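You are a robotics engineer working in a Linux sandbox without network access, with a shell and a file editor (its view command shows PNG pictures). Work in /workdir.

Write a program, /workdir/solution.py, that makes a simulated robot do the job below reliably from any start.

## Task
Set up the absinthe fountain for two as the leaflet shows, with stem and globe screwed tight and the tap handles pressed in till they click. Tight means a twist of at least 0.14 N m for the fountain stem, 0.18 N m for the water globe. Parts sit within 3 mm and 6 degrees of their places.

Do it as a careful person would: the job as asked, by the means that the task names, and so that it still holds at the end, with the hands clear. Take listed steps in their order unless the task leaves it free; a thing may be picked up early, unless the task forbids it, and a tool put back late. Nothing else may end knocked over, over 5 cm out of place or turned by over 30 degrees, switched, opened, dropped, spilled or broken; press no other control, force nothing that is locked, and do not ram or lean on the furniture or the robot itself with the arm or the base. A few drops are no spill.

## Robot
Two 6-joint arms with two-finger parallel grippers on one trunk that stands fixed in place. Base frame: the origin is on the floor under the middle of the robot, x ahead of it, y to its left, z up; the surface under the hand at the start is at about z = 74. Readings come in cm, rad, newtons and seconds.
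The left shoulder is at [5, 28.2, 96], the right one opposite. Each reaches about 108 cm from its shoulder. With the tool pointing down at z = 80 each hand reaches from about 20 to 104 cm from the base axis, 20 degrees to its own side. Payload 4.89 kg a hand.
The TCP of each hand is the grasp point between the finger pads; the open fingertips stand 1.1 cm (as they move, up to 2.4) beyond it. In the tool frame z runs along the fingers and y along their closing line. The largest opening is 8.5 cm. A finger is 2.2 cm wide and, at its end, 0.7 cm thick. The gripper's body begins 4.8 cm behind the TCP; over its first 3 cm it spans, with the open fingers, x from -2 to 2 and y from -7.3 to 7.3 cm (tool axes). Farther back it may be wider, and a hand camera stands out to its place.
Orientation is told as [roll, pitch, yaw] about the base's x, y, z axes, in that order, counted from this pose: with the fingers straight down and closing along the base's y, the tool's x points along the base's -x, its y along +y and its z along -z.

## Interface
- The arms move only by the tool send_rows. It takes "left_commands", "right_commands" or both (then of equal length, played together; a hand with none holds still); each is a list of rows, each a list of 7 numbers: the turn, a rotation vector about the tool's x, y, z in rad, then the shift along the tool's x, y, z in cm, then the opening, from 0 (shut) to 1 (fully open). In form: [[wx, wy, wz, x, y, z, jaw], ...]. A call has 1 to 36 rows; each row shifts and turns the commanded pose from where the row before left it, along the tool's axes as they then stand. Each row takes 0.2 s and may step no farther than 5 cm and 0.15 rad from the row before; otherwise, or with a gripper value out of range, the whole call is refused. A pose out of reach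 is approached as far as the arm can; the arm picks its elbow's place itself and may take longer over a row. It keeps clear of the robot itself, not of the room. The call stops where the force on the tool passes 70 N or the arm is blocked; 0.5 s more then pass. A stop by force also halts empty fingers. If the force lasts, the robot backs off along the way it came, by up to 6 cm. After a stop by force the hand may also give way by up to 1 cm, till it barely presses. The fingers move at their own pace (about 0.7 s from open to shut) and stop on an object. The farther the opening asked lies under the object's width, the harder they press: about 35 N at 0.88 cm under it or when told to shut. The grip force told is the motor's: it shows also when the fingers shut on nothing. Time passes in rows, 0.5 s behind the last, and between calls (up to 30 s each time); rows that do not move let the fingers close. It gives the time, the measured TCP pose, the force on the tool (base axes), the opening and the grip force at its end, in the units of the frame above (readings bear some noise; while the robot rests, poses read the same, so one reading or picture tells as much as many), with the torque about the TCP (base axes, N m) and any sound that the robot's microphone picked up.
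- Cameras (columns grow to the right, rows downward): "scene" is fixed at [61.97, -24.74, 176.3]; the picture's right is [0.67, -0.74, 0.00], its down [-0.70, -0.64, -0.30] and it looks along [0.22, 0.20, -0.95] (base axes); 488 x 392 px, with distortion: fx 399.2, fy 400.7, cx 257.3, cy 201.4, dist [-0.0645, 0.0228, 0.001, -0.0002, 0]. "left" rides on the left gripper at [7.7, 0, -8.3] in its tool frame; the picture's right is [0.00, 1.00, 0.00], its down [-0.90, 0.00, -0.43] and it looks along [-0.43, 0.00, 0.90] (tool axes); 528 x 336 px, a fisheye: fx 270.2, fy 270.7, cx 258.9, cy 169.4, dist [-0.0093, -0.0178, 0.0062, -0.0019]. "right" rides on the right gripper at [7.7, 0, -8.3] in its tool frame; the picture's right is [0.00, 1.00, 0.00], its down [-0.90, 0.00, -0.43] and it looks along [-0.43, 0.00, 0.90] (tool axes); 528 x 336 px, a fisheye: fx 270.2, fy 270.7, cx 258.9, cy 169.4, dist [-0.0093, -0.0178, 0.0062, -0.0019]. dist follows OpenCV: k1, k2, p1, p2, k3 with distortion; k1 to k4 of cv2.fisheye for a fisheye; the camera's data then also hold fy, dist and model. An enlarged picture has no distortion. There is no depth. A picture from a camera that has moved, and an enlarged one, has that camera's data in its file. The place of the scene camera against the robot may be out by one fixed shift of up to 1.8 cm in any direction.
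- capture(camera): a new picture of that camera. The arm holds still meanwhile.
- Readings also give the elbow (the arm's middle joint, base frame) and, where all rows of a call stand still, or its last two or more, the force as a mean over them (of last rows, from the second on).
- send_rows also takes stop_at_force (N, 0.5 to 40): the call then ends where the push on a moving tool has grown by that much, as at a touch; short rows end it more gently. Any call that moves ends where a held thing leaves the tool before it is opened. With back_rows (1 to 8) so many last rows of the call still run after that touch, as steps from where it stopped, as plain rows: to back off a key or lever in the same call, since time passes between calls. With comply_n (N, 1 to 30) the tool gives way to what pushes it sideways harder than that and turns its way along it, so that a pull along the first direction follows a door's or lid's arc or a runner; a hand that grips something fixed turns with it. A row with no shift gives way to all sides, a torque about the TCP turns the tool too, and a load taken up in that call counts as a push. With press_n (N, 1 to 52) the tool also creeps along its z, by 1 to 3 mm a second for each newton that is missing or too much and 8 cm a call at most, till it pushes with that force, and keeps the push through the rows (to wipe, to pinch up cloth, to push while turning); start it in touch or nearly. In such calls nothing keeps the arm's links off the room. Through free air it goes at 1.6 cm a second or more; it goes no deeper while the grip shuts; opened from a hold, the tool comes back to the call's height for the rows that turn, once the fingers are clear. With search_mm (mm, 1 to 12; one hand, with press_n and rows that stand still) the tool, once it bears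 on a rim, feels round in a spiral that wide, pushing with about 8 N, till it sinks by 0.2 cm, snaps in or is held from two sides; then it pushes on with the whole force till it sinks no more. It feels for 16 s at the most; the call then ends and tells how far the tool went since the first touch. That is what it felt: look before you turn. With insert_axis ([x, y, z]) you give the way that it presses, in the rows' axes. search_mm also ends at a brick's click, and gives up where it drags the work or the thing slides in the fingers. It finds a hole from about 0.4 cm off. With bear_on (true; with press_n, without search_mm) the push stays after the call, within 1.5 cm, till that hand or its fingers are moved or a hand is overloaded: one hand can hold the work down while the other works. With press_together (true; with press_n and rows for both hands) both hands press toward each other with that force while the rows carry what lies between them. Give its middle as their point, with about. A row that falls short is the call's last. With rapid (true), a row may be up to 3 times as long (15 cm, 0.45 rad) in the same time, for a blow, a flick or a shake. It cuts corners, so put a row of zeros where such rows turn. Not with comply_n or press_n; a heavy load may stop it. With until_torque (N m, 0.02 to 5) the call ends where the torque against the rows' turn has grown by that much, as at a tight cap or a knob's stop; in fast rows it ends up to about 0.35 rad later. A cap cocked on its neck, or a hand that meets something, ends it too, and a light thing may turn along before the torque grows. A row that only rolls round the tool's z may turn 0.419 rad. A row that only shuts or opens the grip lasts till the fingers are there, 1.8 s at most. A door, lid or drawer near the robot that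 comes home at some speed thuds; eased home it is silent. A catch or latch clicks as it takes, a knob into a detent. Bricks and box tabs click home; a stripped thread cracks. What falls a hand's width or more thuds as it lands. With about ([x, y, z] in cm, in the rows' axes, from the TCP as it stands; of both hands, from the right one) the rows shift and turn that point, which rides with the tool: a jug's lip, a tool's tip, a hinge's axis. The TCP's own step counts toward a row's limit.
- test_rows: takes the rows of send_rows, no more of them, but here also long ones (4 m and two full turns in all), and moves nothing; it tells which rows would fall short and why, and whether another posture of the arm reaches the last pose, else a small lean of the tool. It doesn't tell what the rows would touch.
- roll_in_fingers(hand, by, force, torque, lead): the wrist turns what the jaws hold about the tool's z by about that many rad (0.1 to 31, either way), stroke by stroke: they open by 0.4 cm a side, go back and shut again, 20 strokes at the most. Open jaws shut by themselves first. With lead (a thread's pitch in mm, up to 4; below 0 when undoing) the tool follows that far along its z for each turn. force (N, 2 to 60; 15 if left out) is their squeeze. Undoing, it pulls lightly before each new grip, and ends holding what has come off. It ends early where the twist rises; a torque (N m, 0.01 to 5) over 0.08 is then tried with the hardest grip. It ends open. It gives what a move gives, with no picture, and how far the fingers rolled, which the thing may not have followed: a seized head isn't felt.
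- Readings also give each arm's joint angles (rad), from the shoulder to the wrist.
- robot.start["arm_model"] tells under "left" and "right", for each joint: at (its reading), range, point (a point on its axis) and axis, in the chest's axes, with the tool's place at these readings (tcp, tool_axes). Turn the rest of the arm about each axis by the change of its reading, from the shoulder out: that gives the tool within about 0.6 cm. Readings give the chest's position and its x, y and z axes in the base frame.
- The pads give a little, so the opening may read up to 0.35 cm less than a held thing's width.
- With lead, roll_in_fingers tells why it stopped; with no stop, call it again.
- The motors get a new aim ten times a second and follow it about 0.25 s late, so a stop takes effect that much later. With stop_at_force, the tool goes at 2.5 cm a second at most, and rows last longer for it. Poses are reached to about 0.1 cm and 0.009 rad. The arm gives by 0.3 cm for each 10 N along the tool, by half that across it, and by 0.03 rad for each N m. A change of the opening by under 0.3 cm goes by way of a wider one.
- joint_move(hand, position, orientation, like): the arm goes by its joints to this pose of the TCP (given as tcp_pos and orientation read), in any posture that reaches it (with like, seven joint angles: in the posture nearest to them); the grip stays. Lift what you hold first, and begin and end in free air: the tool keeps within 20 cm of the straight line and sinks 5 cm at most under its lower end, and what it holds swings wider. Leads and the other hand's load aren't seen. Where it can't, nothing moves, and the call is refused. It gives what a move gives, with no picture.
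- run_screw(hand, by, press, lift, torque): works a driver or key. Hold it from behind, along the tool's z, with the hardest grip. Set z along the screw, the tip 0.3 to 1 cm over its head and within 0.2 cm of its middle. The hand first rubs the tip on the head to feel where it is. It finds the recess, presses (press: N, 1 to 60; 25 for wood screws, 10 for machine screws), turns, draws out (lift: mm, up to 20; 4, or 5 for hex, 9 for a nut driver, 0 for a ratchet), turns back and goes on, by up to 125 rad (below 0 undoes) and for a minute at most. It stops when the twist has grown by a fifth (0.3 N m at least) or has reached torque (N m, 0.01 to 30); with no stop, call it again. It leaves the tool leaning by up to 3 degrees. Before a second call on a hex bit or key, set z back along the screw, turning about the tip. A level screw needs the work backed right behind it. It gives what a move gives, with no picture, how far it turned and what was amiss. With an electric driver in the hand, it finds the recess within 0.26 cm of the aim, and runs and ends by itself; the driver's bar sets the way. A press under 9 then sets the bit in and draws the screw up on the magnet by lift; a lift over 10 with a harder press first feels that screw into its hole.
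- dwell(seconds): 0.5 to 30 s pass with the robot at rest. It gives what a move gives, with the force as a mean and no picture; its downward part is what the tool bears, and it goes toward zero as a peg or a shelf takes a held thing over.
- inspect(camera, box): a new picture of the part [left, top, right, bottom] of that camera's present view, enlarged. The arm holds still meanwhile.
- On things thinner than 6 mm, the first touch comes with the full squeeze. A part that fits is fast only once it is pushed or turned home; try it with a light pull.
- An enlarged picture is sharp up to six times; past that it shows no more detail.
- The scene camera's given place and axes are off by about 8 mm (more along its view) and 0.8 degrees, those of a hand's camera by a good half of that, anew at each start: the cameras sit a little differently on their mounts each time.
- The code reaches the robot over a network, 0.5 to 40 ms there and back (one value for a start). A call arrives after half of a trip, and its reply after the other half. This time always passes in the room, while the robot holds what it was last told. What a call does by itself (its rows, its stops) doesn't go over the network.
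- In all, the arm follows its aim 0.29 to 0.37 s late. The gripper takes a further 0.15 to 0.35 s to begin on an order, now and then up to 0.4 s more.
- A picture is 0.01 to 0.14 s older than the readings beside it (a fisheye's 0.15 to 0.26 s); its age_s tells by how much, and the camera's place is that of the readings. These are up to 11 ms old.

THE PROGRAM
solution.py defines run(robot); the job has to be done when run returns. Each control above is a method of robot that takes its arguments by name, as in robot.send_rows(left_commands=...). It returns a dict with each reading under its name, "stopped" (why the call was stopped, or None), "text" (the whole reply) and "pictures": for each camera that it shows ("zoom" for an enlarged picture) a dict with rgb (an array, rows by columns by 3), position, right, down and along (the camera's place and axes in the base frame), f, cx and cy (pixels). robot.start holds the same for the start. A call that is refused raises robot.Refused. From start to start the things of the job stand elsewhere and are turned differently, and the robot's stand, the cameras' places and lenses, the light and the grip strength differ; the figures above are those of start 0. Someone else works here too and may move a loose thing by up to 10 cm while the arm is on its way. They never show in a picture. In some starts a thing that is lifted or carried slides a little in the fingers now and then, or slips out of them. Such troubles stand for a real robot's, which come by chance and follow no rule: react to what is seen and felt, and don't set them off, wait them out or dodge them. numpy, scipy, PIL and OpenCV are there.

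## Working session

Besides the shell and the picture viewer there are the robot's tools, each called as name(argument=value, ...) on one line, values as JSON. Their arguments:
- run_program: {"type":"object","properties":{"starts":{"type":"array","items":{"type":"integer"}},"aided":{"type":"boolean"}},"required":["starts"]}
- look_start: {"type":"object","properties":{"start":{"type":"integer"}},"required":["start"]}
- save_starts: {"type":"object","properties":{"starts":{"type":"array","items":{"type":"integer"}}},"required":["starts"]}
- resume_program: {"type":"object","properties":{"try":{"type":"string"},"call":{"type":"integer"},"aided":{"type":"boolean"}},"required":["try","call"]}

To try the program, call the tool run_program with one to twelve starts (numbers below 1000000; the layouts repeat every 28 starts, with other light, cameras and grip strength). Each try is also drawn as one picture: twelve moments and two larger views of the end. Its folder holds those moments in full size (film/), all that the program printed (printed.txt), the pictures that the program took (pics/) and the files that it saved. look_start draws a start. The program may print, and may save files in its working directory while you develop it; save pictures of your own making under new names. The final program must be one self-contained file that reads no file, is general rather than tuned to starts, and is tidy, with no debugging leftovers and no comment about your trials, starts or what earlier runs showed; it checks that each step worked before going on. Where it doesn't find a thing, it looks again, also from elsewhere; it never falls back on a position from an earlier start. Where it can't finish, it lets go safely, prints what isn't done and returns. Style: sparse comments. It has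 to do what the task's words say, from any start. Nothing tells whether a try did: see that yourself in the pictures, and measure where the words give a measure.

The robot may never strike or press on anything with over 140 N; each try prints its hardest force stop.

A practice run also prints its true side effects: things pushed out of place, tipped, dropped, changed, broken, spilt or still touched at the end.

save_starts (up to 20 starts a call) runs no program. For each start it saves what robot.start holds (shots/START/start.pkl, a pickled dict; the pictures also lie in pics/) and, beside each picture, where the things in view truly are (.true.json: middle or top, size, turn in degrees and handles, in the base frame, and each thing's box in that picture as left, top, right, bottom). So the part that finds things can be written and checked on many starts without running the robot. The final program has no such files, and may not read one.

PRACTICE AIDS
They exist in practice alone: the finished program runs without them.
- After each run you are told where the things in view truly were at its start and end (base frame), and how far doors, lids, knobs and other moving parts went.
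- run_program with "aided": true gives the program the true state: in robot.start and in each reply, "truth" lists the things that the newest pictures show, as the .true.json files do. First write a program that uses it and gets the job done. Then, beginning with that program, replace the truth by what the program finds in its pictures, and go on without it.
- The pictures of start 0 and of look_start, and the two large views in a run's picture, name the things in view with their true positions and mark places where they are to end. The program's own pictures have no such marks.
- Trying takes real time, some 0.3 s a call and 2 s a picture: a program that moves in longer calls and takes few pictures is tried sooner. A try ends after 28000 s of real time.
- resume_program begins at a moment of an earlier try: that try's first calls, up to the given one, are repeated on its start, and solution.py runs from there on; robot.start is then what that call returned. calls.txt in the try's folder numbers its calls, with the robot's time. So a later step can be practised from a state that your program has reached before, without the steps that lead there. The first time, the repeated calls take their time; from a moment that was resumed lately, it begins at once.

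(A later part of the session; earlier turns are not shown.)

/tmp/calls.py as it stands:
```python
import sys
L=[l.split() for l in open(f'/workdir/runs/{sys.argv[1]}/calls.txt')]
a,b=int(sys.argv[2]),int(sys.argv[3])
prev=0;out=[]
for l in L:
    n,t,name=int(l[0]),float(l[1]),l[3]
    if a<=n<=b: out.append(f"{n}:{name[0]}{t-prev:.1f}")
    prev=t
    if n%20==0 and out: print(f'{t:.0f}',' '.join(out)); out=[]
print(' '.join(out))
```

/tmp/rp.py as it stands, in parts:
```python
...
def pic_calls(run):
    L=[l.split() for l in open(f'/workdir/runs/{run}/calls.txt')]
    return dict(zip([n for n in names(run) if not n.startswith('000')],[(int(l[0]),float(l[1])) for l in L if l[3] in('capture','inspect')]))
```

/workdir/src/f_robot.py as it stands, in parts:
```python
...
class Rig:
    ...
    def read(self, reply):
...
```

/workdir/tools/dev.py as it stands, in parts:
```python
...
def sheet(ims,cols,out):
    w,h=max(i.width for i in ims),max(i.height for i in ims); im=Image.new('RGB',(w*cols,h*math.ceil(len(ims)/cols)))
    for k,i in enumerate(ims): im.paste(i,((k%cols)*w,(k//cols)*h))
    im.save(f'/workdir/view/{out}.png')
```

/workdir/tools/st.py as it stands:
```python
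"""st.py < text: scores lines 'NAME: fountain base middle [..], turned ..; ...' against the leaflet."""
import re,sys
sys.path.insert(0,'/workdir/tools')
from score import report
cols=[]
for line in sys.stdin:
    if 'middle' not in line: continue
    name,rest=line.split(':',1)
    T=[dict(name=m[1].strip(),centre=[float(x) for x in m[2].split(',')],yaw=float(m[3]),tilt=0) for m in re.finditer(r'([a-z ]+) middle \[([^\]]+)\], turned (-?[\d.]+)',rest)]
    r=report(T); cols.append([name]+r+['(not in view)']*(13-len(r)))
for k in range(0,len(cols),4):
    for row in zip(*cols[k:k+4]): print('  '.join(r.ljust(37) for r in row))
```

```bash
cd /workdir; export OMP_NUM_THREADS=1; cat > /tmp/b7.py <<'E'
exec(open('/tmp/rp.py').read())
run='032_start116'; PC=pic_calls(run); L=[(n,c) for n,c in PC.items() if 60<c[1]<115]; print(L)
F=[f'/workdir/runs/{run}/film/{n}.png' for n in ('01_64s','02_104s')]+[f'/workdir/runs/{run}/pics/{n}.png' for n,c in L[4:8]]
sheet([Image.open(f).convert('RGB') for f in F],3,'m116')
E
timeout 100 python /tmp/b7.py; python /tmp/calls.py 032_start116 30 60
```

```text
[('040_left', (34, 64.4)), ('042_right', (35, 64.5)), ('043_zoom', (36, 64.5)), ('044_zoom', (37, 64.5)), ('047_zoom', (39, 73.1)), ('056_zoom', (46, 90.9)), ('057_zoom', (47, 90.9)), ('070_left', (56, 114.3)), ('071_right', (57, 114.3)), ('072_zoom', (58, 114.4)), ('073_zoom', (59, 114.4))]
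77 30:s3.1 31:i0.0 32:c0.1 33:s4.9 34:c13.4 35:c0.1 36:i0.0 37:i0.0 38:s8.6 39:i0.0 40:s4.3
121 41:s1.3 42:s1.3 43:s2.4 44:s4.5 45:s3.9 46:i0.1 47:i0.0 48:s1.9 49:s1.3 50:s4.2 51:s1.3 52:s4.1 53:s3.8 54:s5.1 55:s1.7 56:c0.0 57:c0.0 58:i0.1 59:i0.0 60:s6.7
```

View /workdir/view/m116.png

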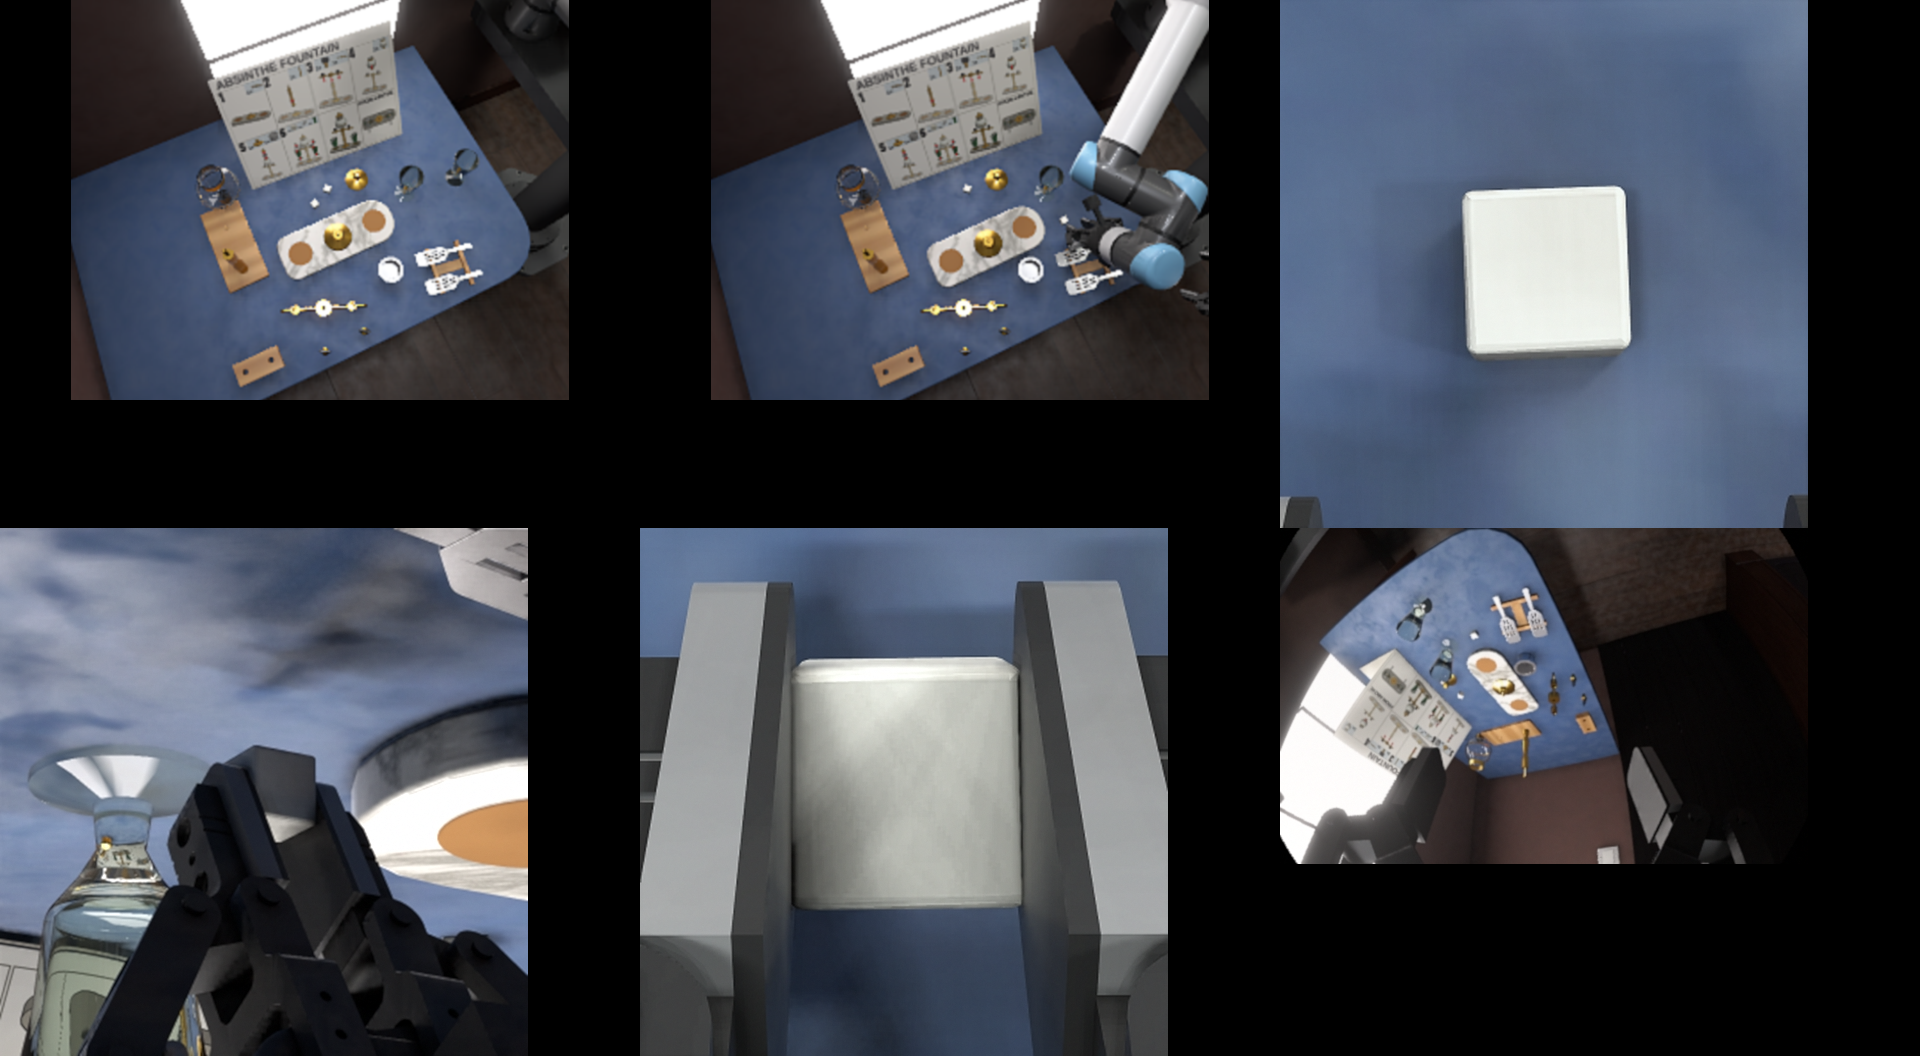

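run_program(starts=[56,57,64,66,67,70])

```text
start 56: the program ran to its end; ended at 1570 s after 793 calls; force stops 0; side effects: none; picture: runs/033_start56/film.png
truly, at the start (base frame, cm): fountain base middle [83.0, -2.0, 76.6], turned -90.0 degrees; tap crossbar middle [62.5, 8.3, 75.1], turned 103.0 degrees; ice basket middle [95.4, -0.9, 75.9], turned -173.0 degrees; fountain lid middle [71.1, -4.8, 76.0], turned -88.0 degrees; absinthe glass middle [93.4, -17.3, 79.3], turned 88.0 degrees; slotted spoon middle [71.4, -32.5, 75.3], turned -87.0 degrees; sugar cube middle [98.2, -33.9, 74.8], turned 70.0 degrees; absinthe glass middle [62.3, -15.8, 79.3], turned -172.0 degrees; slotted spoon middle [78.2, -32.2, 75.3], turned -87.0 degrees; sugar cube middle [63.5, -7.7, 74.8], turned -81.0 degrees; fountain stem middle [73.1, 21.3, 84.3], turned 2.0 degrees; tap handle middle [74.6, 5.7, 75.9], turned -15.0 degrees; tap handle middle [68.8, 36.3, 75.9], turned 16.0 degrees; water globe middle [97.1, 23.8, 79.3], turned 93.0 degrees; spoon rest middle [74.8, -32.6, 74.6], turned -87.0 degrees; drying block middle [63.8, 26.0, 75.0], turned -90.0 degrees
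truly, at the end (base frame, cm): fountain base middle [82.9, -2.2, 76.6], turned -90.0 degrees; tap crossbar middle [82.8, -2.2, 94.1], turned 90.0 degrees; ice basket middle [82.9, -2.2, 107.7], turned -168.0 degrees; fountain lid middle [82.9, -2.1, 110.9], turned -75.0 degrees; absinthe glass middle [82.9, 7.5, 81.1], turned 27.0 degrees; slotted spoon middle [80.2, -11.9, 86.5], turned -180.0 degrees; sugar cube middle [82.9, -11.8, 87.4], turned -178.0 degrees; absinthe glass middle [82.8, -11.9, 81.1], turned -141.0 degrees; slotted spoon middle [80.2, 7.5, 86.5], turned 180.0 degrees; sugar cube middle [82.9, 7.4, 87.4], turned 180.0 degrees; fountain stem middle [82.9, -2.2, 87.2], turned 13.0 degrees; tap handle middle [82.8, 4.2, 95.5], turned -89.0 degrees; tap handle middle [82.8, -8.6, 95.5], turned -90.0 degrees; water globe middle [82.9, -2.2, 102.0], turned -48.0 degrees; back bar lamp switch rocker middle [67.0, 58.5, 119.3], turned to 7.0 degrees (shut -7.0, open 7.0)
truly, parts that move: back bar lamp switch rocker turns from -7 (shut) to 7 (open) degrees: 7 at the start, 7 to 7 on the way, 7 at the end
At the globe: the globe is no longer where it was seen
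At the basket: the basket has been shifted
The fountain is set up.

start 57: the program ran to its end; ended at 1254 s after 596 calls; force stops 0; side effects: none; picture: runs/033_start57/film.png
truly, at the start (base frame, cm): fountain base middle [88.3, 12.5, 76.6], turned 99.0 degrees; tap crossbar middle [65.2, 14.4, 75.1], turned -87.0 degrees; ice basket middle [64.9, -2.2, 75.9], turned -90.0 degrees; fountain lid middle [73.4, -1.0, 76.0], turned 35.0 degrees; absinthe glass middle [90.2, -12.8, 79.3], turned 120.0 degrees; slotted spoon middle [63.1, -17.2, 75.3], turned -90.0 degrees; sugar cube middle [76.4, -18.2, 74.8], turned 125.0 degrees; absinthe glass middle [89.2, -29.4, 79.3], turned 39.0 degrees; slotted spoon middle [69.9, -17.2, 75.3], turned -90.0 degrees; sugar cube middle [61.5, -27.8, 74.8], turned 34.0 degrees; fountain stem middle [77.0, 37.3, 84.3], turned -4.0 degrees; tap handle middle [72.9, 18.1, 75.9], turned -105.0 degrees; tap handle middle [71.9, 27.9, 75.9], turned 84.0 degrees; water globe middle [88.0, 46.3, 80.7], turned 8.0 degrees; spoon rest middle [66.5, -17.5, 74.6], turned -90.0 degrees; drying block middle [63.8, 36.0, 75.0], turned -90.0 degrees
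truly, at the end (base frame, cm): fountain base middle [88.3, 12.5, 76.6], turned 99.0 degrees; tap crossbar middle [88.3, 12.4, 94.1], turned -81.0 degrees; ice basket middle [88.3, 12.4, 107.7], turned -123.0 degrees; fountain lid middle [88.3, 12.5, 110.9], turned 31.0 degrees; absinthe glass middle [89.9, 2.9, 81.1], turned -158.0 degrees; slotted spoon middle [89.5, 22.4, 86.5], turned 10.0 degrees; sugar cube middle [89.9, 3.1, 87.4], turned 99.0 degrees; absinthe glass middle [86.8, 22.0, 81.1], turned 49.0 degrees; slotted spoon middle [92.6, 3.3, 86.5], turned 9.0 degrees; sugar cube middle [86.8, 22.0, 87.4], turned 9.0 degrees; fountain stem middle [88.3, 12.5, 87.2], turned 21.0 degrees; tap handle middle [89.3, 6.1, 95.5], turned 100.0 degrees; tap handle middle [87.3, 18.8, 95.5], turned -80.0 degrees; water globe middle [88.3, 12.5, 102.0], turned 46.0 degrees
The fountain is set up.

start 64: the program ran to its end; ended at 1198 s after 608 calls; force stops 0; side effects: none; picture: runs/033_start64/film.png
truly, at the start (base frame, cm): fountain base middle [70.9, -10.1, 76.6], turned -179.0 degrees; tap crossbar middle [82.4, 3.0, 75.1], turned 13.0 degrees; ice basket middle [67.4, 13.0, 75.9], turned -78.0 degrees; fountain lid middle [67.2, 2.2, 76.0], turned -101.0 degrees; absinthe glass middle [34.7, 2.4, 79.3], turned -172.0 degrees; slotted spoon middle [47.0, 8.4, 75.3], turned -174.0 degrees; sugar cube middle [41.1, -11.0, 74.8], turned -42.0 degrees; absinthe glass middle [50.8, -16.3, 79.3], turned -74.0 degrees; slotted spoon middle [47.7, 1.6, 75.3], turned -174.0 degrees; sugar cube middle [58.4, 7.0, 74.8], turned 64.0 degrees; fountain stem middle [97.9, -11.5, 84.3], turned -63.0 degrees; tap handle middle [85.1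, 13.5, 75.9], turned 23.0 degrees; tap handle middle [94.3, 12.3, 75.9], turned 58.0 degrees; water globe middle [106.4, -7.7, 80.7], turned 35.0 degrees; leaflet middle [59.6, -36.7, 87.3], turned 178.0 degrees; spoon rest middle [47.1, 5.0, 74.6], turned -174.0 degrees
truly, at the end (base frame, cm): fountain base middle [70.8, -10.1, 76.6], turned -179.0 degrees; tap crossbar middle [70.9, -10.1, 94.1], turned 1.0 degrees; ice basket middle [70.9, -10.0, 107.7], turned -166.0 degrees; fountain lid middle [70.9, -10.0, 110.9], turned 179.0 degrees; absinthe glass middle [61.1, -10.3, 81.1], turned 66.0 degrees; slotted spoon middle [61.1, -7.7, 86.5], turned 91.0 degrees; sugar cube middle [61.2, -10.3, 87.4], turned -2.0 degrees; absinthe glass middle [80.4, -10.0, 81.1], turned 133.0 degrees; slotted spoon middle [80.5, -7.4, 86.5], turned 91.0 degrees; sugar cube middle [80.5, -10.2, 87.4], turned 90.0 degrees; fountain stem middle [70.8, -10.1, 87.2], turned -35.0 degrees; tap handle middle [77.3, -9.9, 95.5], turned 1.0 degrees; tap handle middle [64.5, -10.3, 95.5], turned 3.0 degrees; water globe middle [70.8, -10.1, 102.0], turned 66.0 degrees
The fountain is set up.

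start 66: the program ran to its end; ended at 1723 s after 866 calls; force stops 3, the hardest at 355 N; side effects: none; picture: runs/033_start66/film.png
truly, at the start (base frame, cm): fountain base middle [83.0, -2.0, 76.6], turned -90.0 degrees; tap crossbar middle [61.3, 5.8, 75.1], turned 87.0 degrees; ice basket middle [67.3, -13.4, 75.9], turned 163.0 degrees; fountain lid middle [95.4, -1.2, 76.0], turned -6.0 degrees; absinthe glass middle [84.9, -29.7, 79.3], turned -134.0 degrees; slotted spoon middle [68.0, -33.4, 75.3], turned -98.0 degrees; sugar cube middle [60.1, -11.3, 74.8], turned -155.0 degrees; absinthe glass middle [95.4, -13.3, 79.3], turned -97.0 degrees; slotted spoon middle [74.8, -34.4, 75.3], turned -98.0 degrees; sugar cube middle [84.3, -39.1, 74.8], turned 112.0 degrees; fountain stem middle [78.0, 26.4, 84.3], turned 6.0 degrees; tap handle middle [70.1, 9.5, 75.9], turned 155.0 degrees; tap handle middle [72.3, -5.0, 75.9], turned 13.0 degrees; water globe middle [105.9, 30.3, 79.0], turned -141.0 degrees; drying block middle [63.8, 26.0, 75.0], turned -90.0 degrees; spoon rest middle [71.4, -34.1, 74.6], turned -98.0 degrees
truly, at the end (base frame, cm): fountain base middle [84.4, -0.7, 76.6], turned -95.0 degrees; tap crossbar middle [84.4, -0.7, 94.1], turned 84.0 degrees; ice basket middle [84.4, -0.6, 107.7], turned -170.0 degrees; fountain lid middle [84.4, -0.7, 110.9], turned 9.0 degrees; absinthe glass middle [83.5, -10.3, 81.1], turned -110.0 degrees; slotted spoon middle [80.9, -10.2, 86.5], turned 175.0 degrees; sugar cube middle [85.4, 9.1, 87.4], turned 84.0 degrees; absinthe glass middle [85.4, 9.1, 81.1], turned -176.0 degrees; slotted spoon middle [82.8, 9.3, 86.5], turned 174.0 degrees; sugar cube middle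 [83.5, -10.5, 87.4], turned 175.0 degrees; fountain stem middle [84.4, -0.7, 87.2], turned 25.0 degrees; tap handle middle [85.1, 5.7, 95.5], turned 85.0 degrees; tap handle middle [83.8, -7.0, 95.5], turned 84.0 degrees; water globe middle [84.4, -0.7, 102.0], turned -154.0 degrees; back bar lamp switch rocker middle [67.0, 58.5, 119.3], turned to 7.0 degrees (shut -7.0, open 7.0)
truly, parts that move: back bar lamp switch rocker turns from -7 (shut) to 7 (open) degrees: 7 at the start, 7 to 7 on the way, 7 at the end
At the globe: the globe is no longer where it was seen
At the globe: the globe is no longer where it was seen
At the globe: row 1 steps farther than a row can; nothing moved
At the globe: the right arm was stopped on its way: stopped in row 2 (right hand): the force on the tool passed its limit at 319 N (the readings are from after the stop); the commanded pose is now the measured one
The fountain is set up.

start 67: the program ran to its end; ended at 1167 s after 574 calls; force stops 0; side effects: none; picture: runs/033_start67/film.png
truly, at the start (base frame, cm): fountain base middle [78.5, 10.6, 76.6], turned -135.0 degrees; tap crossbar middle [82.7, -2.6, 75.1], turned -128.0 degrees; ice basket middle [46.4, -11.3, 75.9], turned 75.0 degrees; fountain lid middle [56.0, -5.0, 76.0], turned 120.0 degrees; absinthe glass middle [57.8, 14.9, 79.3], turned -27.0 degrees; slotted spoon middle [46.8, 7.5, 75.3], turned -138.0 degrees; sugar cube middle [65.9, -1.9, 74.8], turned -117.0 degrees; absinthe glass middle [60.4, -14.5, 79.3], turned -76.0 degrees; slotted spoon middle [51.4, 2.4, 75.3], turned -138.0 degrees; sugar cube middle [55.9, -25.9, 74.8], turned -115.0 degrees; fountain stem middle [98.2, 34.3, 84.3], turned -57.0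 degrees; tap handle middle [83.2, 35.9, 75.9], turned -52.0 degrees; tap handle middle [82.9, 30.3, 75.9], turned 61.0 degrees; water globe middle [106.3, 19.8, 81.9], turned -142.0 degrees; drying block middle [84.7, 44.0, 75.0], turned -135.0 degrees; spoon rest middle [48.9, 4.8, 74.6], turned -138.0 degrees
truly, at the end (base frame, cm): fountain base middle [78.6, 10.5, 76.6], turned -136.0 degrees; tap crossbar middle [78.6, 10.5, 94.1], turned -136.0 degrees; ice basket middle [78.5, 10.4, 107.7], turned -18.0 degrees; fountain lid middle [78.5, 10.4, 110.9], turned 15.0 degrees; absinthe glass middle [85.5, 17.2, 81.1], turned -149.0 degrees; slotted spoon middle [69.7, 5.7, 86.5], turned 134.0 degrees; sugar cube middle [85.6, 17.2, 87.4], turned 136.0 degrees; absinthe glass middle [71.6, 3.8, 81.1], turned -86.0 degrees; slotted spoon middle [83.6, 19.1, 86.5], turned 134.0 degrees; sugar cube middle [71.5, 3.9, 87.4], turned 46.0 degrees; fountain stem middle [78.6, 10.5, 87.2], turned -57.0 degrees; tap handle middle [74.0, 6.1, 95.5], turned 44.0 degrees; tap handle middle [83.1, 15.0, 95.5], turned 44.0 degrees; water globe middle [78.6, 10.5, 102.0], turned -115.0 degrees
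The fountain is set up.

start 70: the program ran to its end; ended at 1326 s after 666 calls; force stops 0; side effects: none; picture: runs/033_start70/film.png
truly, at the start (base frame, cm): fountain base middle [75.0, -7.6, 76.6], turned -180.0 degrees; tap crossbar middle [69.7, -17.0, 75.1], turned -2.0 degrees; ice basket middle [71.5, 7.1, 75.9], turned -78.0 degrees; fountain lid middle [82.2, 10.0, 76.0], turned 125.0 degrees; absinthe glass middle [54.0, -13.0, 79.3], turned 70.0 degrees; slotted spoon middle [55.0, 12.5, 75.3], turned 178.0 degrees; sugar cube middle [50.6, 0.8, 74.8], turned -129.0 degrees; absinthe glass middle [42.7, -12.9, 79.3], turned -70.0 degrees; slotted spoon middle [54.8, 5.7, 75.3], turned 178.0 degrees; sugar cube middle [39.4, -0.8, 74.8], turned 74.0 degrees; fountain stem middle [104.3, -10.1, 84.3], turned -119.0 degrees; tap handle middle [93.5, 14.1, 75.9], turned 59.0 degrees; tap handle middle [93.0, 1.1, 76.2], turned -55.0 degrees; water globe middle [99.0, -23.7, 81.9], turned -165.0 degrees; leaflet middle [54.9, -35.3, 87.3], turned -171.0 degrees; spoon rest middle [54.7, 9.1, 74.6], turned 178.0 degrees
truly, at the end (base frame, cm): fountain base middle [75.0, -7.6, 76.6], turned -180.0 degrees; tap crossbar middle [75.1, -7.7, 94.1], turned 1.0 degrees; ice basket middle [75.0, -7.5, 107.7], turned -158.0 degrees; fountain lid middle [75.1, -7.6, 110.9], turned 82.0 degrees; absinthe glass middle [84.7, -7.6, 81.1], turned 49.0 degrees; slotted spoon middle [65.3, -5.0, 86.5], turned 90.0 degrees; sugar cube middle [84.7, -7.6, 87.4], turned 90.0 degrees; absinthe glass middle [65.3, -7.7, 81.1], turned -130.0 degrees; slotted spoon middle [84.7, -5.0, 86.5], turned 90.0 degrees; sugar cube middle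 [65.3, -7.6, 87.4], turned -2.0 degrees; fountain stem middle [75.0, -7.6, 87.2], turned -54.0 degrees; tap handle middle [68.7, -7.8, 95.5], turned -1.0 degrees; water globe middle [75.0, -7.6, 102.0], turned -59.0 degrees
At the handle: the handle was not between the fingers as planned
The fountain is set up.
```

```bash
cd /workdir; python tools/st.py <<'E' | cut -c1-160
56: fountain base middle [82.9, -2.2, 76.6], turned -90.0 degrees; tap crossbar middle [82.8, -2.2, 94.1], turned 90.0 degrees; ice basket middle [82.9, -2.2, 107.7], turned -168.0 degrees; fountain lid middle [82.9, -2.1, 110.9], turned -75.0 degrees; absinthe glass middle [82.9, 7.5, 81.1], turned 27.0 degrees; slotted spoon middle [80.2, -11.9, 86.5], turned -180.0 degrees; sugar cube middle [82.9, -11.8, 87.4], turned -178.0 degrees; absinthe glass middle [82.8, -11.9, 81.1], turned -141.0 degrees; slotted spoon middle [80.2, 7.5, 86.5], turned 180.0 degrees; sugar cube middle [82.9, 7.4, 87.4], turned 180.0 degrees; fountain stem middle [82.9, -2.2, 87.2], turned 13.0 degrees; tap handle middle [82.8, 4.2, 95.5], turned -89.0 degrees; tap handle middle [82.8, -8.6, 95.5], turned -90.0 degrees; water globe middle [82.9, -2.2, 102.0], turned -48.0 degrees
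57: fountain base middle [88.3, 12.5, 76.6], turned 99.0 degrees; tap crossbar middle [88.3, 12.4, 94.1], turned -81.0 degrees; ice basket middle [88.3, 12.4, 107.7], turned -123.0 degrees; fountain lid middle [88.3, 12.5, 110.9], turned 31.0 degrees; absinthe glass middle [89.9, 2.9, 81.1], turned -158.0 degrees; slotted spoon middle [89.5, 22.4, 86.5], turned 10.0 degrees; sugar cube middle [89.9, 3.1, 87.4], turned 99.0 degrees; absinthe glass middle [86.8, 22.0, 81.1], turned 49.0 degrees; slotted spoon middle [92.6, 3.3, 86.5], turned 9.0 degrees; sugar cube middle [86.8, 22.0, 87.4], turned 9.0 degrees; fountain stem middle [88.3, 12.5, 87.2], turned 21.0 degrees; tap handle middle [89.3, 6.1, 95.5], turned 100.0 degrees; tap handle middle [87.3, 18.8, 95.5], turned -80.0 degrees; water globe middle [88.3, 12.5, 102.0], turned 46.0 degrees
64: fountain base middle [70.8, -10.1, 76.6], turned -179.0 degrees; tap crossbar middle [70.9, -10.1, 94.1], turned 1.0 degrees; ice basket middle [70.9, -10.0, 107.7], turned -166.0 degrees; fountain lid middle [70.9, -10.0, 110.9], turned 179.0 degrees; absinthe glass middle [61.1, -10.3, 81.1], turned 66.0 degrees; slotted spoon middle [61.1, -7.7, 86.5], turned 91.0 degrees; sugar cube middle [61.2, -10.3, 87.4], turned -2.0 degrees; absinthe glass middle [80.4, -10.0, 81.1], turned 133.0 degrees; slotted spoon middle [80.5, -7.4, 86.5], turned 91.0 degrees; sugar cube middle [80.5, -10.2, 87.4], turned 90.0 degrees; fountain stem middle [70.8, -10.1, 87.2], turned -35.0 degrees; tap handle middle [77.3, -9.9, 95.5], turned 1.0 degrees; tap handle middle [64.5, -10.3, 95.5], turned 3.0 degrees; water globe middle [70.8, -10.1, 102.0], turned 66.0 degrees
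67: fountain base middle [78.6, 10.5, 76.6], turned -136.0 degrees; tap crossbar middle [78.6, 10.5, 94.1], turned -136.0 degrees; ice basket middle [78.5, 10.4, 107.7], turned -18.0 degrees; fountain lid middle [78.5, 10.4, 110.9], turned 15.0 degrees; absinthe glass middle [85.5, 17.2, 81.1], turned -149.0 degrees; slotted spoon middle [69.7, 5.7, 86.5], turned 134.0 degrees; sugar cube middle [85.6, 17.2, 87.4], turned 136.0 degrees; absinthe glass middle [71.6, 3.8, 81.1], turned -86.0 degrees; slotted spoon middle [83.6, 19.1, 86.5], turned 134.0 degrees; sugar cube middle [71.5, 3.9, 87.4], turned 46.0 degrees; fountain stem middle [78.6, 10.5, 87.2], turned -57.0 degrees; tap handle middle [74.0, 6.1, 95.5], turned 44.0 degrees; tap handle middle [83.1, 15.0, 95.5], turned 44.0 degrees; water globe middle [78.6, 10.5, 102.0], turned -115.0 degrees
E
grep -v "s send_rows$\|s capture$\|s inspect$" runs/033_start66/calls.txt; python /tmp/calls.py 033_start66 270 560; ls runs/033_start66/film
```

```text
56                                     57                                     64                                     67                                   
stem    0.00  0.00  0.00 |0.00    0 0  stem    0.00  0.00  0.00 |0.00    0 0  stem    0.00  0.00  0.00 |0.00    0 0  stem    0.00  0.00  0.00 |0.00    0 0
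crossb -0.00 -0.10  0.00 |0.10    0 0  crossb -0.10  0.02  0.00 |0.10    0 0  crossb -0.10  0.00  0.00 |0.10    0 0  crossb  0.00  0.00  0.00 |0.00    0 0
handle  0.00 -0.10  0.00 |0.10    1 0  handle -0.08  0.01  0.00 |0.08    1 0  handle -0.10 -0.09  0.00 |0.13    0 0  handle  0.04 -0.11  0.00 |0.12    0 0
handle -0.00 -0.10  0.00 |0.10    0 0  handle -0.02  0.00  0.00 |0.02    1 0  handle -0.10  0.09  0.00 |0.13    2 0  handle -0.03 -0.03  0.00 |0.05    0 0
globe   0.00  0.00  0.00 |0.00    0 0  globe   0.00  0.00  0.00 |0.00    0 0  globe   0.00  0.00  0.00 |0.00    0 0  globe   0.00  0.00  0.00 |0.00    0 0
basket  0.00  0.00  0.00 |0.00    0 0  basket -0.10  0.02  0.00 |0.10    0 0  basket -0.10 -0.10  0.00 |0.14    0 0  basket  0.14  0.00  0.00 |0.14    0 0
lid    -0.10  0.00  0.00 |0.10    0 0  lid     0.00  0.00  0.00 |0.00    0 0  lid    -0.10 -0.10  0.00 |0.14    0 0  lid     0.14  0.00  0.00 |0.14    0 0
glass   0.00  0.00  0.00 |0.00    0 0  glass  -0.03 -0.08  0.00 |0.08    0 0  glass   0.10  0.07  0.00 |0.12    0 0  glass   0.08 -0.03  0.00 |0.09    0 0
glass   0.00 -0.10  0.00 |0.10    0 0  glass  -0.08 -0.00  0.00 |0.08    0 0  glass   0.00  0.03  0.00 |0.03    0 0  glass  -0.01 -0.04  0.00 |0.04    0 0
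spoon   0.00 -0.05  0.00 |0.05    0 0  spoon  -0.06 -0.16  0.00 |0.17    0 0  spoon  -0.05  0.12  0.00 |0.13    0 0  spoon   0.13 -0.06  0.00 |0.14    0 0
spoon   0.00 -0.05  0.00 |0.05    0 0  spoon  -0.11 -0.08  0.00 |0.14    1 0  spoon  -0.04  0.08  0.00 |0.09    0 0  spoon   0.04 -0.08  0.00 |0.09    0 0
cube    0.10  0.00  0.00 |0.10    0 0  cube    0.17 -0.11  0.00 |0.20    0 0  cube    0.00  0.27  0.00 |0.27!  -1 0  cube    0.01  0.04  0.00 |0.04    2 0
cube   -0.10 -0.00  0.00 |0.10    2 0  cube   -0.08 -0.00  0.00 |0.08    0 0  cube   -0.10  0.03  0.00 |0.10   -3 0  cube   -0.01 -0.18  0.00 |0.18    2 0
619 270:s2.9 271:s1.3 272:s1.2 273:s1.3 274:s1.3 275:s5.1 276:s1.2 277:s4.1 278:s5.3 279:s4.9 280:s1.2
654 281:c0.0 282:c0.1 283:i0.0 284:i0.0 285:s5.8 286:i0.0 287:s5.4 288:c0.0 289:c0.0 290:i0.0 291:i0.0 292:s4.2 293:c0.0 294:s5.3 295:c0.0 296:s5.3 297:s3.9 298:c0.0 299:s5.3 300:c0.0
712 301:s5.9 302:s4.6 303:i0.0 304:s4.9 305:i0.0 306:s5.3 307:s8.7 308:i0.1 309:s3.4 310:s1.3 311:s2.2 312:s4.7 313:s7.2 314:s3.5 315:i0.0 316:c0.0 317:s2.4 318:s1.2 319:s1.3 320:s1.3
742 321:i0.0 322:c0.0 323:s1.8 324:s1.2 325:s1.3 326:s3.3 327:s1.2 328:s1.3 329:s3.5 330:s3.5 331:s0.9 332:s0.9 333:s0.8 334:s0.9 335:s0.9 336:s0.8 337:s0.9 338:s0.9 339:s2.3 340:s2.8
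790 341:s1.3 342:s1.5 343:s7.2 344:s2.4 345:s4.0 346:s1.3 347:s1.3 348:s1.4 349:s7.3 350:s2.3 351:s3.9 352:s1.2 353:s1.5 354:s3.3 355:s0.9 356:s0.8 357:s0.9 358:s0.9 359:s2.3 360:s2.5
834 361:s1.2 362:s1.5 363:s6.9 364:s1.4 365:s4.1 366:s1.3 367:s2.1 368:s6.5 369:s2.8 370:s0.7 371:s1.1 372:s5.9 373:c0.0 374:c0.0 375:i0.0 376:i0.1 377:s4.1 378:s4.1 379:i0.0 380:i0.0
905 381:s4.0 382:s4.1 383:s4.6 384:i0.0 385:s3.9 386:s1.3 387:s1.3 388:s1.4 389:s1.5 390:s8.7 391:s1.9 392:s4.8 393:s1.5 394:s9.1 395:s1.4 396:s4.9 397:s1.5 398:s8.2 399:s2.2 400:s4.8
982 401:s1.3 402:s1.5 403:s8.2 404:s1.3 405:s4.9 406:s1.4 407:s9.1 408:s1.5 409:s4.8 410:s1.5 411:s7.5 412:s2.3 413:s4.8 414:s1.5 415:s7.9 416:s1.4 417:s4.9 418:s1.5 419:s9.0 420:s1.5
1023 421:s4.9 422:s1.2 423:s2.6 424:s0.9 425:s0.8 426:s0.9 427:s1.7 428:s3.9 429:s4.2 430:c0.0 431:c0.1 432:i0.0 433:i0.0 434:s4.4 435:s5.6 436:i0.0 437:i0.0 438:s4.4 439:s4.7 440:c0.0
1059 441:c0.0 442:i0.1 443:i0.0 444:s4.0 445:s4.1 446:i0.0 447:i0.1 448:s4.0 449:s4.1 450:c0.0 451:c0.0 452:i0.0 453:i0.0 454:s4.6 455:i0.0 456:s3.7 457:s1.3 458:s1.9 459:s2.5 460:s5.5
1092 461:s3.7 462:i0.0 463:i0.0 464:s2.1 465:s1.2 466:s1.3 467:s1.3 468:i0.0 469:i0.0 470:s1.6 471:s7.7 472:s1.5 473:s3.8 474:i0.0 475:i0.0 476:s4.1 477:s4.3 478:s1.2 479:c0.0 480:c0.1
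1128 481:i0.0 482:i0.0 483:s6.5 484:i0.0 485:s3.7 486:s1.3 487:s1.9 488:s2.5 489:s6.2 490:s3.3 491:i0.0 492:i0.0 493:s1.6 494:s1.3 495:i0.0 496:i0.0 497:s1.4 498:s1.3 499:s3.4 500:s1.3
1177 501:s3.9 502:i0.0 503:i0.0 504:s3.4 505:s3.8 506:s1.7 507:c0.0 508:c0.0 509:i0.0 510:i0.0 511:s6.9 512:i0.0 513:s3.9 514:s1.3 515:s1.2 516:s2.2 517:s2.5 518:s8.6 519:s5.5 520:s3.7
1200 521:i0.0 522:i0.0 523:s1.9 524:s1.3 525:s1.2 526:s1.3 527:s1.3 528:i0.0 529:i0.0 530:s1.4 531:s1.3 532:s1.3 533:s1.2 534:s1.3 535:s2.1 536:s1.3 537:s2.0 538:s1.2 539:s1.3 540:s1.3
1242 541:s1.3 542:s1.2 543:s2.0 544:s1.5 545:s3.8 546:i0.1 547:i0.0 548:s3.9 549:s6.5 550:c0.0 551:c0.0 552:i0.0 553:i0.0 554:s4.5 555:s4.1 556:i0.0 557:i0.0 558:s4.4 559:s4.3 560:s4.7

00_0s.png
01_63s.png
02_101s.png
03_164s.png
04_256s.png
05_398s.png
06_562s.png
07_815s.png
08_964s.png
09_1196s.png
10_1397s.png
11_1723s.png
```

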